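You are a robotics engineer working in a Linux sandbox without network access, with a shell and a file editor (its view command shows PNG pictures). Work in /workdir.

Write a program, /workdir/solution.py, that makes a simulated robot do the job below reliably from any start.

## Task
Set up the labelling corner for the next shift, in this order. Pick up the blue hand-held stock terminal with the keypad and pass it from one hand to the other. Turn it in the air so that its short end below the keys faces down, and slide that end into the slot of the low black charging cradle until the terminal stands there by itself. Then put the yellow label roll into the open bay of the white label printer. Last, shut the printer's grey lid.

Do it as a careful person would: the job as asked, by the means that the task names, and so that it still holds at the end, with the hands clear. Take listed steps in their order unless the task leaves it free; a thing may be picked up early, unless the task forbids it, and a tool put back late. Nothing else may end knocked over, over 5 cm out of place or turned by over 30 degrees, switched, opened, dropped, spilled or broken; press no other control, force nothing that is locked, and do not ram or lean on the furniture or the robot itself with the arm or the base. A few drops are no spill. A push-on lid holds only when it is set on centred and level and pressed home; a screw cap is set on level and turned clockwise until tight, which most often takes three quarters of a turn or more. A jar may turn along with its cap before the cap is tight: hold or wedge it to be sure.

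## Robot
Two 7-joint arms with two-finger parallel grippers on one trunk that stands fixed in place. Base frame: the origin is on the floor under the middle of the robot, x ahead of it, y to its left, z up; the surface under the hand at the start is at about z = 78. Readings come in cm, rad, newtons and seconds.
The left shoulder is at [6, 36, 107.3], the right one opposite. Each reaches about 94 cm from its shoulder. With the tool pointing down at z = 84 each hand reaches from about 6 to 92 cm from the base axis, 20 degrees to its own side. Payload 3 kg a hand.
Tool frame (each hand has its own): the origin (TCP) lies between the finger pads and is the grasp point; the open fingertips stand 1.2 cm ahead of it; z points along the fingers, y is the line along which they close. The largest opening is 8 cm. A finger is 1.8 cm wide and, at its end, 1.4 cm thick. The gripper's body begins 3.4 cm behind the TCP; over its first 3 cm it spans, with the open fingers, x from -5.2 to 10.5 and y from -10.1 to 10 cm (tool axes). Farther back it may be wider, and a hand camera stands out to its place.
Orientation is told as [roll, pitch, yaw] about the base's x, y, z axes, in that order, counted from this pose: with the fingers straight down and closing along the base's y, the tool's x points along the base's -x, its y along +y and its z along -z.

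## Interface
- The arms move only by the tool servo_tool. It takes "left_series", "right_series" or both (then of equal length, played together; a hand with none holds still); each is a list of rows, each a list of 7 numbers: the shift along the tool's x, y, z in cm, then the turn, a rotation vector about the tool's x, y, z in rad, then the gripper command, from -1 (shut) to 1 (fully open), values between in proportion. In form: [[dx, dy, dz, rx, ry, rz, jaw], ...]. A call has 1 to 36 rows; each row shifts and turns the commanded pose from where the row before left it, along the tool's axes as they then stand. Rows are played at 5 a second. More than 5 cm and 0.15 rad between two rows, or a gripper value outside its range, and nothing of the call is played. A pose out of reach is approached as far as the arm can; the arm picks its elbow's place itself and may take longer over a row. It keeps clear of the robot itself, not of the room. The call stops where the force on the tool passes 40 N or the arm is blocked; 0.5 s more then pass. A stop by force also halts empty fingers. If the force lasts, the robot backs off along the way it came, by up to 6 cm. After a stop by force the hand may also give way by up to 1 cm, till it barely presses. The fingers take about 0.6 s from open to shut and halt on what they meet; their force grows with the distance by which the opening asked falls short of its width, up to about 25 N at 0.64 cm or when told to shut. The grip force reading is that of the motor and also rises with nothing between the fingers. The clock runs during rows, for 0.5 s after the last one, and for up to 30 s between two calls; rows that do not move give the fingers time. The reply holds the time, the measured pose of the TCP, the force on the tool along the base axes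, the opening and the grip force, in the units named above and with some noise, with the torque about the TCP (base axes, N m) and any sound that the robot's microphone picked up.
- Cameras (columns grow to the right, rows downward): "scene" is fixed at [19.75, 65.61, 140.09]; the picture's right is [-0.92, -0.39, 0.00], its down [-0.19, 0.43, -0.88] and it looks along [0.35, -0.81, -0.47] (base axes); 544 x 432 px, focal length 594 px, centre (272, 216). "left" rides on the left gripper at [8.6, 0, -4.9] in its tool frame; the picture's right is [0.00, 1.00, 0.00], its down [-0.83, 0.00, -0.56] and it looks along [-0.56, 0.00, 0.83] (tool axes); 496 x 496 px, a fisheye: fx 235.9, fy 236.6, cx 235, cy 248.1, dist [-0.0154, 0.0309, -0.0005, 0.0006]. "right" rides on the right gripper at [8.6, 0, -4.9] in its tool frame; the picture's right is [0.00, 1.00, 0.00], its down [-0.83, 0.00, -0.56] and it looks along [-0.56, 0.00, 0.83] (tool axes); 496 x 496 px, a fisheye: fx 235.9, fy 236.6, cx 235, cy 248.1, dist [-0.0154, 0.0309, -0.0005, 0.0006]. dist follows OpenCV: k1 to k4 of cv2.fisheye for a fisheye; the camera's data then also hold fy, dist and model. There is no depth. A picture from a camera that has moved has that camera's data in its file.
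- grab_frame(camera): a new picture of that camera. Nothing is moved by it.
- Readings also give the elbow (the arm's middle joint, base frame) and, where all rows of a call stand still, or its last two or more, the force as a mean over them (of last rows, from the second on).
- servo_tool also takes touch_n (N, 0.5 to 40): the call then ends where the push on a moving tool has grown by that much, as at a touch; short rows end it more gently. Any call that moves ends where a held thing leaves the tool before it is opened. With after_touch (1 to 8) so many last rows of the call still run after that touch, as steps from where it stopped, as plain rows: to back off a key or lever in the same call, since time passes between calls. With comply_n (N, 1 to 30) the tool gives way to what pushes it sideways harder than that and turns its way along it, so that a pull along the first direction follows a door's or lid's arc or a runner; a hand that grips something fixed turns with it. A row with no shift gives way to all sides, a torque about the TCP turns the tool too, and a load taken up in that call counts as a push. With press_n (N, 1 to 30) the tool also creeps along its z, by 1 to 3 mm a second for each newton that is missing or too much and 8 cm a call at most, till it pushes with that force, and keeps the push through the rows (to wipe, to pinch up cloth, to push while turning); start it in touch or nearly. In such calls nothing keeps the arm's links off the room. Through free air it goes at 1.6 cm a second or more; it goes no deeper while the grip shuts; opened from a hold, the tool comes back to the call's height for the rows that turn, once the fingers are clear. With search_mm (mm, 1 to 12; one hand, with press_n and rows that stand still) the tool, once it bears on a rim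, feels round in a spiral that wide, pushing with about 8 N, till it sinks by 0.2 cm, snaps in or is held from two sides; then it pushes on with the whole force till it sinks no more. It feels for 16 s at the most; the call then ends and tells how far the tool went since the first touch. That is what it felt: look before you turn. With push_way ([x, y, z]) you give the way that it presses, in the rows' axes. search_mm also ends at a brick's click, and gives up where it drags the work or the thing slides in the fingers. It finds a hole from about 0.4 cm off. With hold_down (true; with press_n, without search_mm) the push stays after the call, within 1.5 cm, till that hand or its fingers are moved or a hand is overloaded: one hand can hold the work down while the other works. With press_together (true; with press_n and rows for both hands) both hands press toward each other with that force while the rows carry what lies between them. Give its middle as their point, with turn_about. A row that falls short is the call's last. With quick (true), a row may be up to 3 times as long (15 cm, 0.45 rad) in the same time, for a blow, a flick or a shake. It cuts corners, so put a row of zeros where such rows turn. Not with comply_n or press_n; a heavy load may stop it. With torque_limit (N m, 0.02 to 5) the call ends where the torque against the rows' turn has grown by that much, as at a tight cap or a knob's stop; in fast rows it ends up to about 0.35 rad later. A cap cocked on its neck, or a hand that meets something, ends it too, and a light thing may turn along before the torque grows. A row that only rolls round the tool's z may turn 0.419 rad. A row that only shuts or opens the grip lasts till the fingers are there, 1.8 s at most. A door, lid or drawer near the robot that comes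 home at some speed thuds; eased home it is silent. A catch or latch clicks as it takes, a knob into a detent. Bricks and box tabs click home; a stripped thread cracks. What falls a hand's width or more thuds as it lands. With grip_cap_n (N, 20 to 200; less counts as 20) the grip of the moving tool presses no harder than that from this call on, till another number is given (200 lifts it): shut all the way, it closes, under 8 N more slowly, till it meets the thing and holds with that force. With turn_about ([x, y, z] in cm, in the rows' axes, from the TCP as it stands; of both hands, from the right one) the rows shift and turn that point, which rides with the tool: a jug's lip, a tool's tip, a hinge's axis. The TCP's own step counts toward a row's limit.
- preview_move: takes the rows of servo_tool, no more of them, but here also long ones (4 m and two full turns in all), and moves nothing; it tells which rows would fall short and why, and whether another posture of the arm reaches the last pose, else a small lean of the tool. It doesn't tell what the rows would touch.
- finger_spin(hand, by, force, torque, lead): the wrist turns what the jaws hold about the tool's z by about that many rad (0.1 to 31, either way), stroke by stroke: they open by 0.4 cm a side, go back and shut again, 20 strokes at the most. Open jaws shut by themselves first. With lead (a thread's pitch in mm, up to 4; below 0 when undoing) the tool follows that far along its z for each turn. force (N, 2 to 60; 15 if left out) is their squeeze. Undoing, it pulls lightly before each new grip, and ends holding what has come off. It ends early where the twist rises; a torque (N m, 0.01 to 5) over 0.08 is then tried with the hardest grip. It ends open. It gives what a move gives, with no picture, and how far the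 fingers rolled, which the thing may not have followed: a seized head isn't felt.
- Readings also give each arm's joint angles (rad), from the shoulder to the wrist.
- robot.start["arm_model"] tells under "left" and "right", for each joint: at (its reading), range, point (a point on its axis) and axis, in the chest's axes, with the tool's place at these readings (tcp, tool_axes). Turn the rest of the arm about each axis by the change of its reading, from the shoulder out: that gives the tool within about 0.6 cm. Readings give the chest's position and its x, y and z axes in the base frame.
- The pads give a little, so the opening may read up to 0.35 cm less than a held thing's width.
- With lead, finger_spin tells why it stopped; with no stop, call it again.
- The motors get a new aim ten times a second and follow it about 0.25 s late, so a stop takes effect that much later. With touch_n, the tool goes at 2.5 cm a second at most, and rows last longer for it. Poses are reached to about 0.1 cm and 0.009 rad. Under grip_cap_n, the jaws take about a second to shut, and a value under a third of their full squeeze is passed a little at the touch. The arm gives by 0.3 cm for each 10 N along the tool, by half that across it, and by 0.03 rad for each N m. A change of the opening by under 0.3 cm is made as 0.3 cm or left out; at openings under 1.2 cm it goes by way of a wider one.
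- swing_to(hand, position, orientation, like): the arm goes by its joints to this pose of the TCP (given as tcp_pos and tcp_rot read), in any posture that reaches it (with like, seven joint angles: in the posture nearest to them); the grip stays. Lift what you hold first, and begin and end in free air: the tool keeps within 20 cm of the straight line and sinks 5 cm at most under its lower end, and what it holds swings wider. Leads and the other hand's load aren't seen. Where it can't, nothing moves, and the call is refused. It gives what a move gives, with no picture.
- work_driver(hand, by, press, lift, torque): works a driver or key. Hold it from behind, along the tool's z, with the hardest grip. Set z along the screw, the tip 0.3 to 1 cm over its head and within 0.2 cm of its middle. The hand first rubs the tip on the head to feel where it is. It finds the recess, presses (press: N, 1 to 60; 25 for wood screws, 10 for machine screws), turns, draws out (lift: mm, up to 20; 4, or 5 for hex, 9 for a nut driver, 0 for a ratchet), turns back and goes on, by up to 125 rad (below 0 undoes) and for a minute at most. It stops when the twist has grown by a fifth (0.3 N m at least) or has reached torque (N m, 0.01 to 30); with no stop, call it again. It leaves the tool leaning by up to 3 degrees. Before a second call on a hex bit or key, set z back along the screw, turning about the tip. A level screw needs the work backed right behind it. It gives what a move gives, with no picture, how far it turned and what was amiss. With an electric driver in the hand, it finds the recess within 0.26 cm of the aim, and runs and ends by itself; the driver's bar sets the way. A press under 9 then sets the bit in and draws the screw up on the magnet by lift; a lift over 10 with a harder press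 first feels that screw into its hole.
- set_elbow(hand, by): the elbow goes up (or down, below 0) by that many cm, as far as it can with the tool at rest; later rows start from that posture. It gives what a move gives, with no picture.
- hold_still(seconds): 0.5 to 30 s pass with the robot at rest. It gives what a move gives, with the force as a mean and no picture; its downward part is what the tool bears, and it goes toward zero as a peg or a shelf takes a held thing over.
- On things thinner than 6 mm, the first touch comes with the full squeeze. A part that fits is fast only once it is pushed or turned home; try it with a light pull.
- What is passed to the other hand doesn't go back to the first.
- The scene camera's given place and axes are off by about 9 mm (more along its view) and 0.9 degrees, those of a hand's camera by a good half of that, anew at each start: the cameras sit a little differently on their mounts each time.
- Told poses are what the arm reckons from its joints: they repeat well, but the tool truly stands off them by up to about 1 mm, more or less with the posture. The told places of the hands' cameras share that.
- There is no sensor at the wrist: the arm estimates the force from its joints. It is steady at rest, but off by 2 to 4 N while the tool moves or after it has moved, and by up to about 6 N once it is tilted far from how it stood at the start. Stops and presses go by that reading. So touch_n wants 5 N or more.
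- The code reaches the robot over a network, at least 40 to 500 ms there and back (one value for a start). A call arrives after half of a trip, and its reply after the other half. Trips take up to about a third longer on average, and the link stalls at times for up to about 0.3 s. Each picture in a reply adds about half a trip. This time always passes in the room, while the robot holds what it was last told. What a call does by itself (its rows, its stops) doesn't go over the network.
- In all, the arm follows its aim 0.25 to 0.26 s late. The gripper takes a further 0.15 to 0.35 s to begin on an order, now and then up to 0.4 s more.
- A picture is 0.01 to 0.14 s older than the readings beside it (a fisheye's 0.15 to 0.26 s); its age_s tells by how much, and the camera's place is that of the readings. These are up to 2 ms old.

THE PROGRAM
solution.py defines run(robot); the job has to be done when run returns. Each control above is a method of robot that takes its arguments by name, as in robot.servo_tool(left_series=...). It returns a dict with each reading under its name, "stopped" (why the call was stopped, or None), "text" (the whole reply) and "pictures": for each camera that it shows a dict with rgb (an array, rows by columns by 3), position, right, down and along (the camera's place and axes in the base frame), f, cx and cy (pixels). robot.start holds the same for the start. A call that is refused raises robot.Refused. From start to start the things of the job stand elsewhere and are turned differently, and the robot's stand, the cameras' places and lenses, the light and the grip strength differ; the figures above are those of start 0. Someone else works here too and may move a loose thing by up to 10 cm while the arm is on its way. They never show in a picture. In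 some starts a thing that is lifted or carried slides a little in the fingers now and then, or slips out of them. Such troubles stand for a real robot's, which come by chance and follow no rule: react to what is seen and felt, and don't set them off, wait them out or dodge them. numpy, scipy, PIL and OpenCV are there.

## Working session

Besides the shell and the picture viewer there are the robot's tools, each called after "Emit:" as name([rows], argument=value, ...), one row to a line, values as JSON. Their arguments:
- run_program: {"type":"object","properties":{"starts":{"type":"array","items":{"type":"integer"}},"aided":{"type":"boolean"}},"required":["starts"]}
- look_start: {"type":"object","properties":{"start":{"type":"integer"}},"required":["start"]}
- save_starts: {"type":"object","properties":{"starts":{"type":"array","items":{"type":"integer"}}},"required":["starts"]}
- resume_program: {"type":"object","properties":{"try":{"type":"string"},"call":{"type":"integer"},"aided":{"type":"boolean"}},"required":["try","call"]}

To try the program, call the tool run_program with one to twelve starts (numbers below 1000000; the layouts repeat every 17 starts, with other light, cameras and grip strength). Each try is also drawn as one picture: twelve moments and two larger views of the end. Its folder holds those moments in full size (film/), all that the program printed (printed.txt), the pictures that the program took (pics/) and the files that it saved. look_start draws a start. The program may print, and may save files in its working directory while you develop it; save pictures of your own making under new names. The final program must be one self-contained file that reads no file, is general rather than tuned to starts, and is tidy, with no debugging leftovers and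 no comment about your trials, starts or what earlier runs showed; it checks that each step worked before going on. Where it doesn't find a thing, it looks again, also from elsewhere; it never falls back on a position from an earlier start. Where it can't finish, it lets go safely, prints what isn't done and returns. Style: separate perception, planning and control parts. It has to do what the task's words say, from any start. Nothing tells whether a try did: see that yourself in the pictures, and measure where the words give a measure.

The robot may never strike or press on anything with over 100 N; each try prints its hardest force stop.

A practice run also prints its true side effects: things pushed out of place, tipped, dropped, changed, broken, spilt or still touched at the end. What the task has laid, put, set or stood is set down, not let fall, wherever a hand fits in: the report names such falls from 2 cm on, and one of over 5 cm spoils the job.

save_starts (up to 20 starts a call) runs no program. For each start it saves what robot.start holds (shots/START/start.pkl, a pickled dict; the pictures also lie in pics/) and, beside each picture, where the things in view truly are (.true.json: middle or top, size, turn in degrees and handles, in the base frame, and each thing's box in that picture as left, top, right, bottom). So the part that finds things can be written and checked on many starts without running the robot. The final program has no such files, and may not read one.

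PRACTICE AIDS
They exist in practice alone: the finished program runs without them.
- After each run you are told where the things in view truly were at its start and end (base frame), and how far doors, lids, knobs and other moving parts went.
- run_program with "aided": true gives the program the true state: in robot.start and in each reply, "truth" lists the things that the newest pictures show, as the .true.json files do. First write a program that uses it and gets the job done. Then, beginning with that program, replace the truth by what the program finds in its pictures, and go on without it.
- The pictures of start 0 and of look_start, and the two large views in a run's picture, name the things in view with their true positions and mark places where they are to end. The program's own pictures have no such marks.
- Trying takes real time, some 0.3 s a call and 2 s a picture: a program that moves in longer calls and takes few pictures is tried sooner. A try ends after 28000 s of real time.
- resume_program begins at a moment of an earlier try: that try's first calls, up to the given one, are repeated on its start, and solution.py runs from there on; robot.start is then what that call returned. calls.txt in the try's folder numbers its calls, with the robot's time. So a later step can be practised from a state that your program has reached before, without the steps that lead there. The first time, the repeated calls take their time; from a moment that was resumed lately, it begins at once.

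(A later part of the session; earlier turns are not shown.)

View /workdir/pics/a.png

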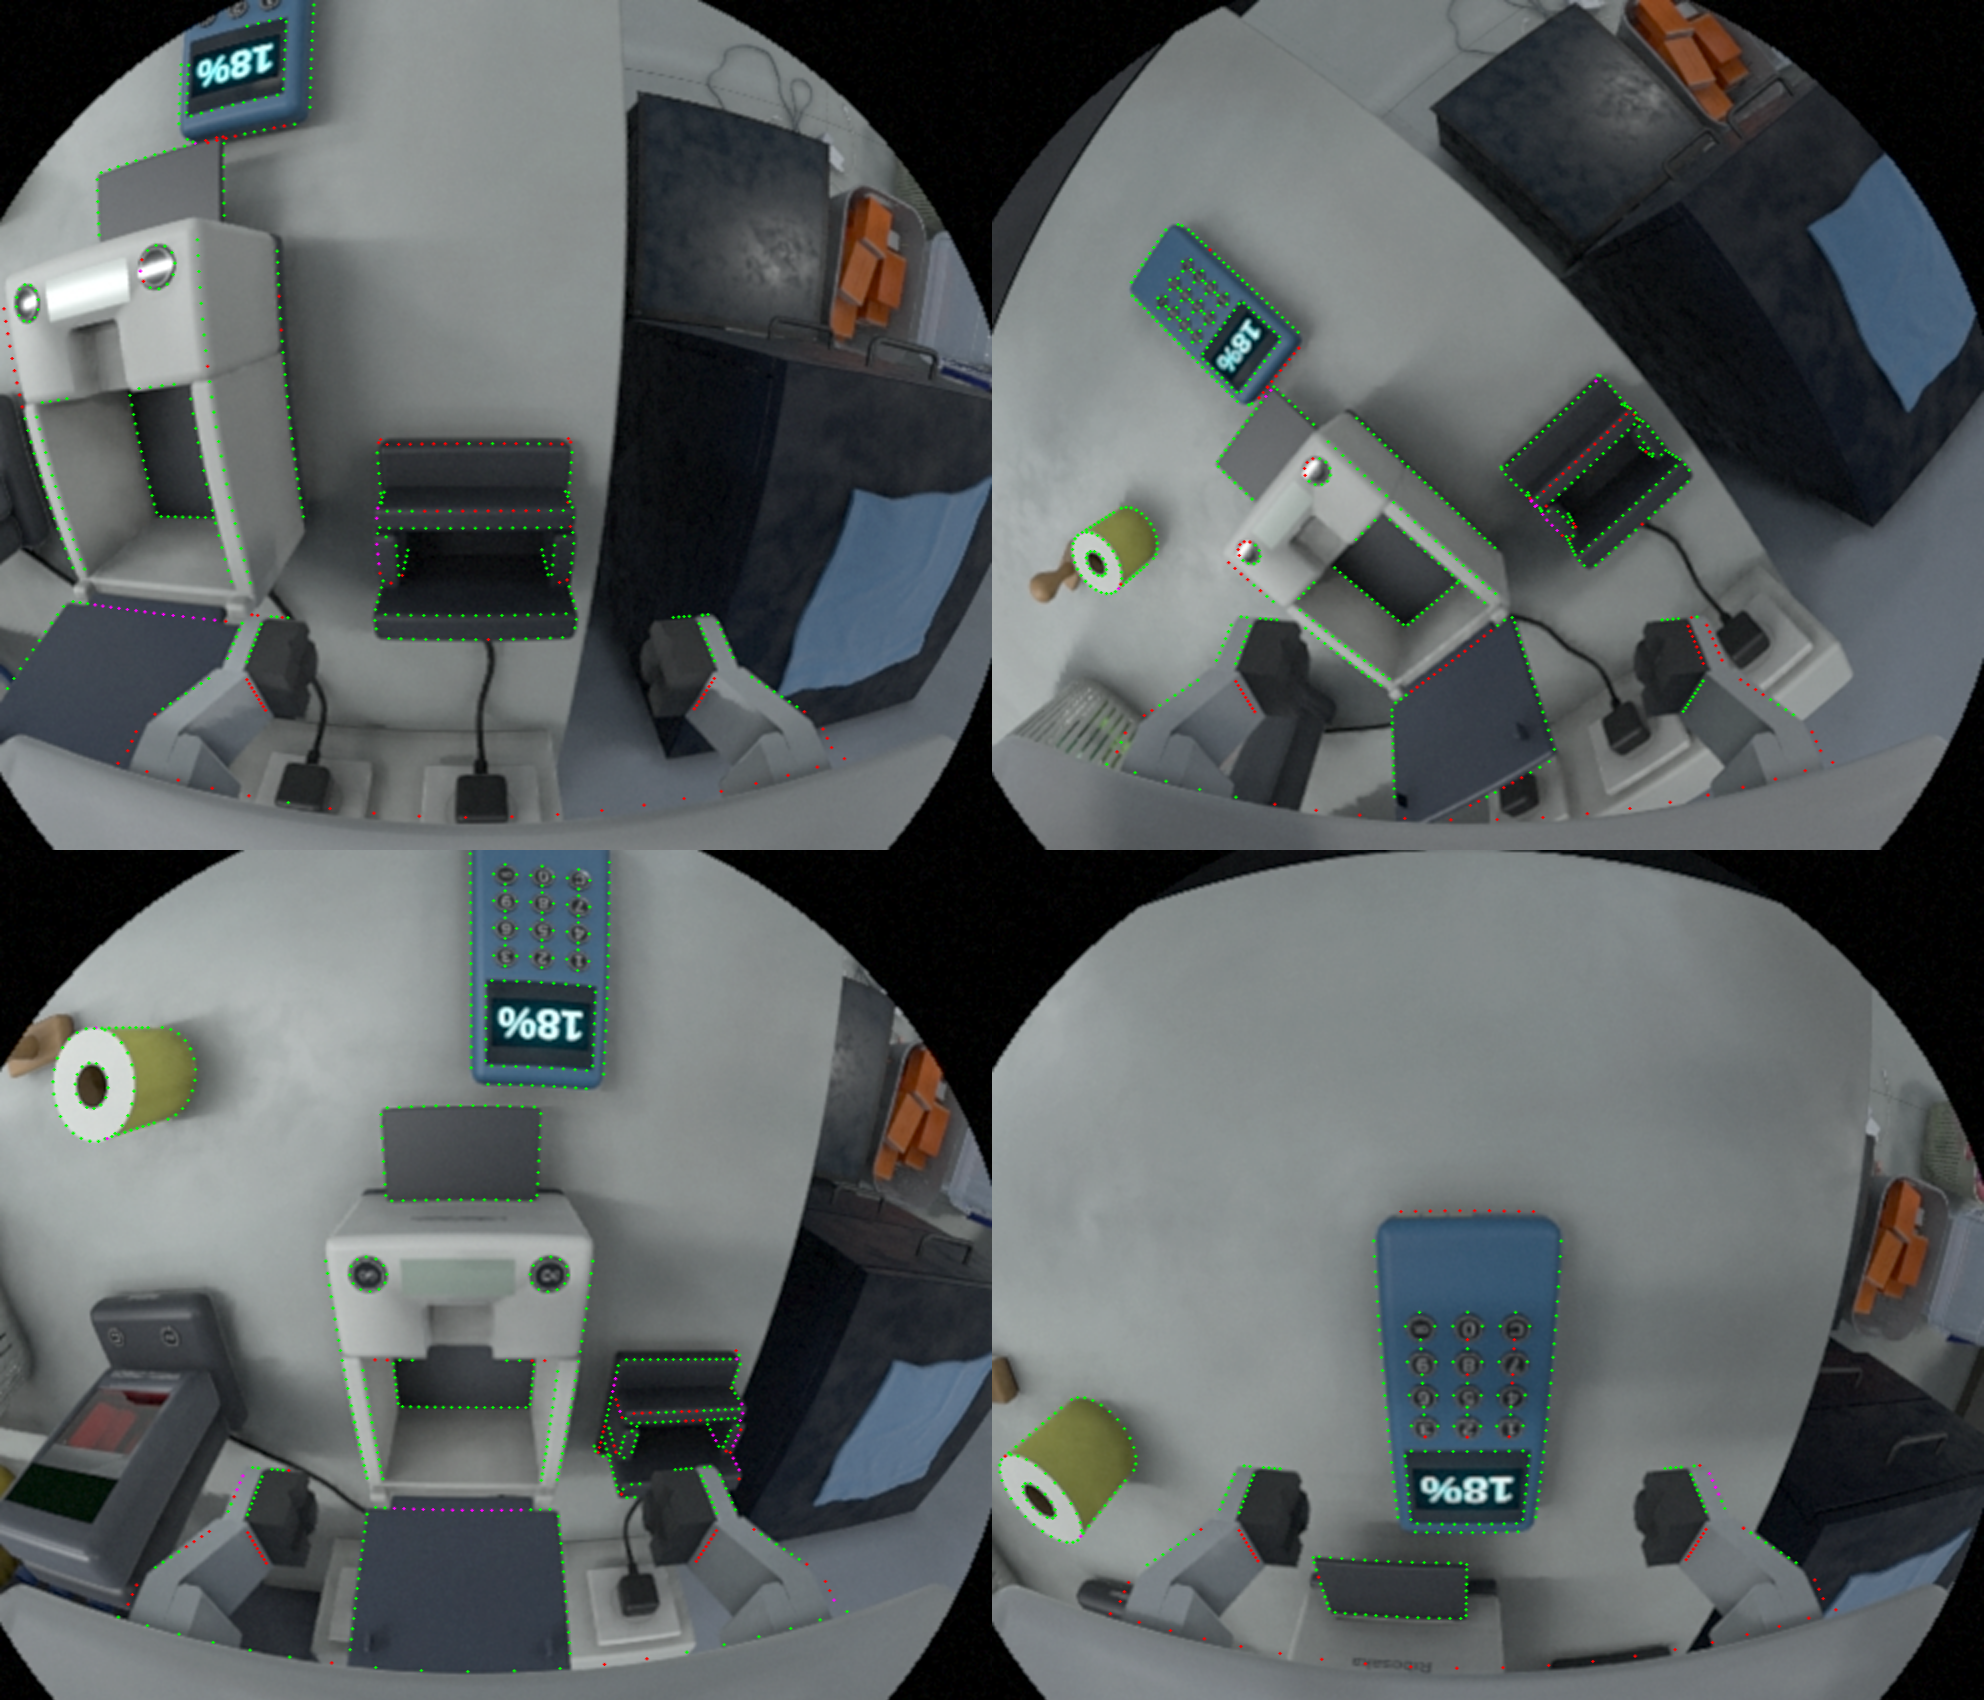

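```bash
cd /workdir && ls -la . src dev runs && cat src/a_head.py src/b_shapes.py
```

```text
.:
total 44
drwxr-xr-x  8 agent agent 4096 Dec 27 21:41 .
drwxr-xr-x 22 root  root  4096 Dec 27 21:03 ..
drwxr-xr-x  2 agent agent 4096 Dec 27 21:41 dev
drwxr-xr-x  2 agent agent 4096 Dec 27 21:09 pics
drwxr-xr-x 11 agent agent 4096 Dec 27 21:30 runs
drwxr-xr-x 19 agent agent 4096 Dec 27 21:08 shots
-rw-r--r--  1 agent agent 6925 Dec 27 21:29 solution.py
drwxr-xr-x  2 agent agent 4096 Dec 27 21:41 src
drwxr-xr-x  3 agent agent 4096 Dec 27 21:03 start0
-rw-r--r--  1 agent agent 1008 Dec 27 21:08 summ.py

dev:
total 56
drwxr-xr-x 2 agent agent 4096 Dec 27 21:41 .
drwxr-xr-x 8 agent agent 4096 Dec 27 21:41 ..
-rw-r--r-- 1 agent agent 1963 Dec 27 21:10 base.py
-rw-r--r-- 1 agent agent 1679 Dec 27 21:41 data.py
-rw-r--r-- 1 agent agent 1023 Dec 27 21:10 e1.py
-rw-r--r-- 1 agent agent 2990 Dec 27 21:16 e2.py
-rw-r--r-- 1 agent agent 2349 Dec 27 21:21 e3.py
-rw-r--r-- 1 agent agent 4962 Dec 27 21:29 e4.py
-rw-r--r-- 1 agent agent  638 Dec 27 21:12 mont.py
-rw-r--r-- 1 agent agent 1215 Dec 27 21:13 show.py
-rw-r--r-- 1 agent agent  660 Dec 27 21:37 tr.py
-rw-r--r-- 1 agent agent 4503 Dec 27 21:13 vis.py

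runs:
total 44
drwxr-xr-x 11 agent agent 4096 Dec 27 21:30 .
drwxr-xr-x  8 agent agent 4096 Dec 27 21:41 ..
drwxr-xr-x  4 agent agent 4096 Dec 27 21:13 002_start0
drwxr-xr-x  4 agent agent 4096 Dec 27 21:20 003_start0
drwxr-xr-x  4 agent agent 4096 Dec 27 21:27 004_start0
drwxr-xr-x  4 agent agent 4096 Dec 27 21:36 005_start1
drwxr-xr-x  4 agent agent 4096 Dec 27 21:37 005_start11
drwxr-xr-x  4 agent agent 4096 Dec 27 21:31 005_start13
drwxr-xr-x  4 agent agent 4096 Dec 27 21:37 005_start14
drwxr-xr-x  4 agent agent 4096 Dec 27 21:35 005_start2
drwxr-xr-x  4 agent agent 4096 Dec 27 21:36 005_start7

src:
total 32
drwxr-xr-x 2 agent agent  4096 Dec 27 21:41 .
drwxr-xr-x 8 agent agent  4096 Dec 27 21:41 ..
-rw-r--r-- 1 agent agent  3162 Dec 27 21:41 a_head.py
-rw-r--r-- 1 agent agent  7799 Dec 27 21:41 b_shapes.py
-rw-r--r-- 1 agent agent 11798 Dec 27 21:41 c_fit.py
"""Sets up the labelling corner: docks the stock terminal, loads the label roll, shuts the lid.

The file has four parts: geometry, perception (what is where), planning (where the hands
should go) and control (moving, feeling and checking). Lengths are in cm, angles in rad.
"""
from collections import namedtuple

import cv2
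import numpy as np
from scipy import ndimage
from scipy.spatial.transform import Rotation

HANDS = ("left", "right")
COUNTER_Z = 78.0

# Terminal frame: x towards the screen end, y across, z out of the keypad, origin in the middle.
TERMINAL_HALF = np.array([7.75, 3.5, 1.2])
# Roll frame: z along the core, origin in the middle.
ROLL_RADIUS = 3.1
ROLL_HALF = 3.1
# Cradle frame: origin on the counter under the slot, x towards the tall back wall.
SLOT_FLOOR = 1.8
SLOT_MOUTH = 5.3
CRADLE_TOP = 7.7
# Printer frame: origin on the counter under the bay, x towards the hinge.
BAY_FLOOR = 1.4
BAY_RIM = 9.0
HINGE = np.array([5.55, 0.0, 9.4])
LID_LENGTH = 11.6
# Tool frame.
FINGERTIP = 1.25
FULL_OPENING = 8.0


# ======================================================================================
# Geometry
# ======================================================================================

X, Y, Z = np.eye(3)
TOOL_DOWN = np.diag([-1.0, 1.0, -1.0])


def unit(v):
    return v / np.maximum(np.linalg.norm(v, axis=-1, keepdims=True), 1e-9)


def dot(a, b):
    return (a * b).sum(-1)


def turn(rotvec):
    return Rotation.from_rotvec(rotvec).as_matrix()


def rotvec_of(matrix):
    return Rotation.from_matrix(matrix).as_rotvec()


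def heading(direction):
    return float(np.arctan2(direction[1], direction[0]))


def wrapped(angle, lowest=-np.pi):
    return (angle - lowest) % (2 * np.pi) + lowest


def tool_axes(yaw=0.0, pitch=0.0, roll=0.0):
    """The tool's axes for an orientation as the robot tells it."""
    return Rotation.from_euler("xyz", [roll, pitch, yaw]).as_matrix() @ TOOL_DOWN


class Pose:
    """A place p and axes R (as columns). `a @ b` chains poses, `a @ points` maps points."""

    def __init__(self, p=(0.0, 0.0, 0.0), R=None):
        self.p = np.array(p, float)
        self.R = np.eye(3) if R is None else np.array(R, float)

    def __matmul__(self, other):
        if isinstance(other, Pose):
            return Pose(self.p + self.R @ other.p, self.R @ other.R)
        return np.asarray(other, float) @ self.R.T + self.p

    def inverse(self):
        return Pose(-self.R.T @ self.p, self.R.T)

    def shifted(self, step):
        return Pose(self.p + step, self.R)

    def at_height(self, z):
        return Pose([self.p[0], self.p[1], z], self.R)

    def nudged(self, twist):
        """Moved by a shift and a rotation vector, both in the pose's own axes."""
        return self @ Pose(twist[:3], turn(twist[3:]))

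    def twist_to(self, other):
        relative = self.inverse() @ other
        return np.r_[relative.p, rotvec_of(relative.R)]

    def near(self, other, shift, angle):
        twist = self.twist_to(other)
        return np.linalg.norm(twist[:3]) <= shift and np.linalg.norm(twist[3:]) <= angle

    @property
    def yaw(self):
        return heading(self.R[:, 0])


# ======================================================================================
# Perception: the shapes of the things
# ======================================================================================

GREY, BLUE, YELLOW = range(3)
CORNER, MARK, BARREL = range(3)
Solid = namedtuple("Solid", "pose half")


class Shape:
    """Sample points on a thing's edges, and boxes that stand for its bulk.

    Each sample lies between two faces with the normals a and b. `outline` is the sign with
    which `channel` changes when leaving the thing (0: either); `crease` is the sign with which
    the brightness changes from face a to face b (0: no edge is expected there). For a mark on a
    flat face, a is the face's normal and b points out of the mark.
    """

    FIELDS = ("point", "tangent", "a", "b", "radius", "kind", "channel", "outline", "crease")

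    def __init__(self):
        self.solids = []
        self._samples = []

    def finished(self):
        for name, column in zip(self.FIELDS, zip(*self._samples)):
            setattr(self, name, np.array(column))
        return self

    def line(self, start, end, a, b, kind=MARK, radius=0.0, channel=GREY, outline=1, crease=0, gap=0.6):
        start, end = np.array(start, float), np.array(end, float)
        count = max(1, round(np.linalg.norm(end - start) / gap))
        for part in (np.arange(count) + 0.5) / count:
            self._samples.append((start + part * (end - start), unit(end - start), a, b,
                                  radius, kind, channel, outline, crease))

    def ring(self, centre, size, a, count, kind=MARK, channel=GREY, outline=1, crease=0):
        """A circle in a plane across z."""
        for angle in np.linspace(0, 2 * np.pi, count, endpoint=False):
            out = np.array([np.cos(angle), np.sin(angle), 0.0])
            self._samples.append((centre + size * out, np.cross(Z, out), a, out,
                                  0.0, kind, channel, outline, crease))

    def patch(self, x0, x1, y0, y1, z, channel=GREY, outline=1):
        """A rectangular mark on a face that looks along z."""
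        for start, end, out in (((x0, y0), (x0, y1), -X), ((x1, y0), (x1, y1), X),
                                ((x0, y0), (x1, y0), -Y), ((x0, y1), (x1, y1), Y)):
            self.line((*start, z), (*end, z), Z, out, channel=channel, outline=outline)

    def bulk(self, low, high):
        low, high = np.array(low, float), np.array(high, float)
        self.solids.append(Solid(Pose((low + high) / 2), (high - low) / 2))

    def box(self, low, high, radius=0.0, channel=GREY, outline=1, crease=0, bottom=True):
        """A box with rounded edges; `crease` holds for the edges round its top."""
        self.bulk(low, high)
        centre, inner = self.solids[-1].pose.p, self.solids[-1].half - radius
        for first, second, along in ((Z, X, Y), (Z, Y, X), (X, Y, Z)):
            for a in (first, -first):
                if a[2] < 0 and not bottom:
                    continue
                for b in (second, -second):
                    middle = centre + inner * (a + b)
                    self.line(middle - inner * along, middle + inner * along, a, b, CORNER, radius,
                              channel, outline, crease if a[2] > 0 else 0)


def terminal_shape(with_face):
    shape = Shape()
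    shape.box(-TERMINAL_HALF, TERMINAL_HALF, 0.6, BLUE, -1)
    if with_face:
        shape.patch(2.2, 6.75, -2.75, 2.75, 1.22, BLUE, 1)
        for x in (0.85, -0.65, -2.15, -3.65):
            for y in (-1.8, 0.0, 1.8):
                shape.ring(np.array([x, y, 1.25]), 0.56, Z, 4, channel=BLUE)
    return shape.finished()


def roll_shape():
    shape = Shape()
    shape.bulk([-2.2, -2.2, -ROLL_HALF], [2.2, 2.2, ROLL_HALF])
    for end in (Z, -Z):
        shape.line(-0.9 * ROLL_HALF * end, 0.9 * ROLL_HALF * end, X, X, BARREL, ROLL_RADIUS, YELLOW, -1)
        shape.ring(ROLL_HALF * end, ROLL_RADIUS, end, 28, CORNER, YELLOW, -1, 1)
        shape.ring(ROLL_HALF * end, 1.25, end, 14)
    return shape.finished()


def cradle_shape():
    shape = Shape()
    look = dict(radius=0.3, crease=-1, bottom=False)
    shape.box([-5.0, -5.2, 0.0], [5.0, 5.2, SLOT_FLOOR], **look)
    shape.box([1.45, -4.9, 1.5], [3.15, 4.9, CRADLE_TOP], **look)
    shape.box([-2.55, -4.9, 1.5], [-1.45, 4.9, 4.7], **look)
    shape.box([-1.45, 3.8, 1.5], [1.45, 4.9, SLOT_MOUTH], **look)
    shape.box([-1.45, -4.9, 1.5], [1.45, -3.8, SLOT_MOUTH], **look)
    return shape.finished()


def printer_shape():
    shape = Shape()
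    shape.bulk([-11.25, -6.0, 0.0], [-4.85, 6.0, BAY_RIM])
    shape.bulk([4.85, -6.0, 0.0], [5.75, 6.0, BAY_RIM])
    shape.box([-16.25, -4.0, 3.3], [-11.25, 4.0, 3.5])
    shape.patch(-4.85, 4.85, -4.9, 4.9, BAY_FLOOR)
    for side in (-1, 1):
        shape.bulk([-4.85, min(4.9 * side, 6 * side), 0.0], [4.85, max(4.9 * side, 6 * side), BAY_RIM])
        shape.ring(np.array([-9.5, 4.0 * side, BAY_RIM + 0.03]), 0.85, Z, 12)
        shape.line([-4.5, 4.9 * side, BAY_RIM], [4.5, 4.9 * side, BAY_RIM], Z, -side * Y, outline=-1)
        shape.line([-10.5, 5.9 * side, BAY_RIM], [4.5, 5.9 * side, BAY_RIM], Z, side * Y, outline=-1)
        shape.line([-4.85, 2.0 * side, BAY_RIM], [-4.85, 4.5 * side, BAY_RIM], Z, X, outline=-1)
        shape.line([-10.5, 6.0 * side, BAY_FLOOR], [5.0, 6.0 * side, BAY_FLOOR], side * Y, Z)
    return shape.finished()


def lid_shape():
    """Lid frame: origin on the hinge, axes as the printer's when the lid is shut."""
    shape = Shape()
    shape.box([-LID_LENGTH, -5.9, -0.25], [-0.8, 5.9, 0.25], 0.2, outline=0)
    return shape.finished()


def gripper_shape(opening):
    """What a hand's camera sees of its own fingers and palm."""
    shape = Shape()
    shape.line([2.2, -6.0, -3.64], [2.2, 6.0, -3.64], -Z, -X, outline=0)
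    shape.bulk([-3.2, -10.2, -13.0], [2.2, 10.2, -3.7])
    for side in (-1, 1):
        def at(x, out, z):
            return x, side * (opening / 2 + out), z
        out = side * Y
        shape.line(at(0.88, 0.85, -0.5), at(0.88, 0.85, 0.7), X, out, gap=0.15)
        shape.line(at(0.7, 0.85, -0.7), at(-0.7, 0.85, -0.7), -Z, out, gap=0.15)
        shape.line(at(0.88, 0.2, 0.87), at(0.88, 0.75, 0.87), X, Z, outline=0, gap=0.15)
        shape.line(at(0.88, 0.95, 0.87), at(0.88, 1.25, 0.87), X, Z, outline=0, gap=0.15)
        shape.line(at(0.88, 1.33, -0.5), at(0.88, 1.33, 0.7), X, out, outline=0, gap=0.2)
        shape.line(at(0.9, 1.5, -0.9), at(1.0, 2.45, -2.15), X, out, outline=0, gap=0.2)
        shape.line(at(1.03, 2.62, -2.45), at(1.03, 2.62, -3.1), X, out, outline=0, gap=0.2)
        for low, high in ((at(-0.9, 0.0, -0.9), at(0.9, 1.4, 0.9)), (at(-1.0, 0.6, -3.7), at(1.0, 2.6, -0.9))):
            shape.bulk(np.minimum(low, high), np.maximum(low, high))
    return shape.finished()


TERMINAL, TERMINAL_BODY = terminal_shape(True), terminal_shape(False)
ROLL, CRADLE, PRINTER, LID = roll_shape(), cradle_shape(), printer_shape(), lid_shape()


def lid_pose(printer, angle):
    return printer @ Pose(HINGE, turn(angle * Y))


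def placed(shape, pose):
    return [Solid(pose @ solid.pose, solid.half) for solid in shape.solids]


def ray_hits(solids, origin, rays, near, far, margin):
    """Which rays meet one of the boxes, grown by `margin`, between the distances near and far."""
    hit = np.zeros(len(rays), bool)
    for solid in solids:
        start = (origin - solid.pose.p) @ solid.pose.R
        way = rays @ solid.pose.R
        way = np.where(np.abs(way) < 1e-9, 1e-9, way)
        half = np.maximum(solid.half + margin, 0.02)
        first, second = (-half - start) / way, (half - start) / way
        enter = np.maximum(np.minimum(first, second).max(1), near)
        hit |= enter < np.minimum(np.maximum(first, second).min(1), far)
    return hit
```

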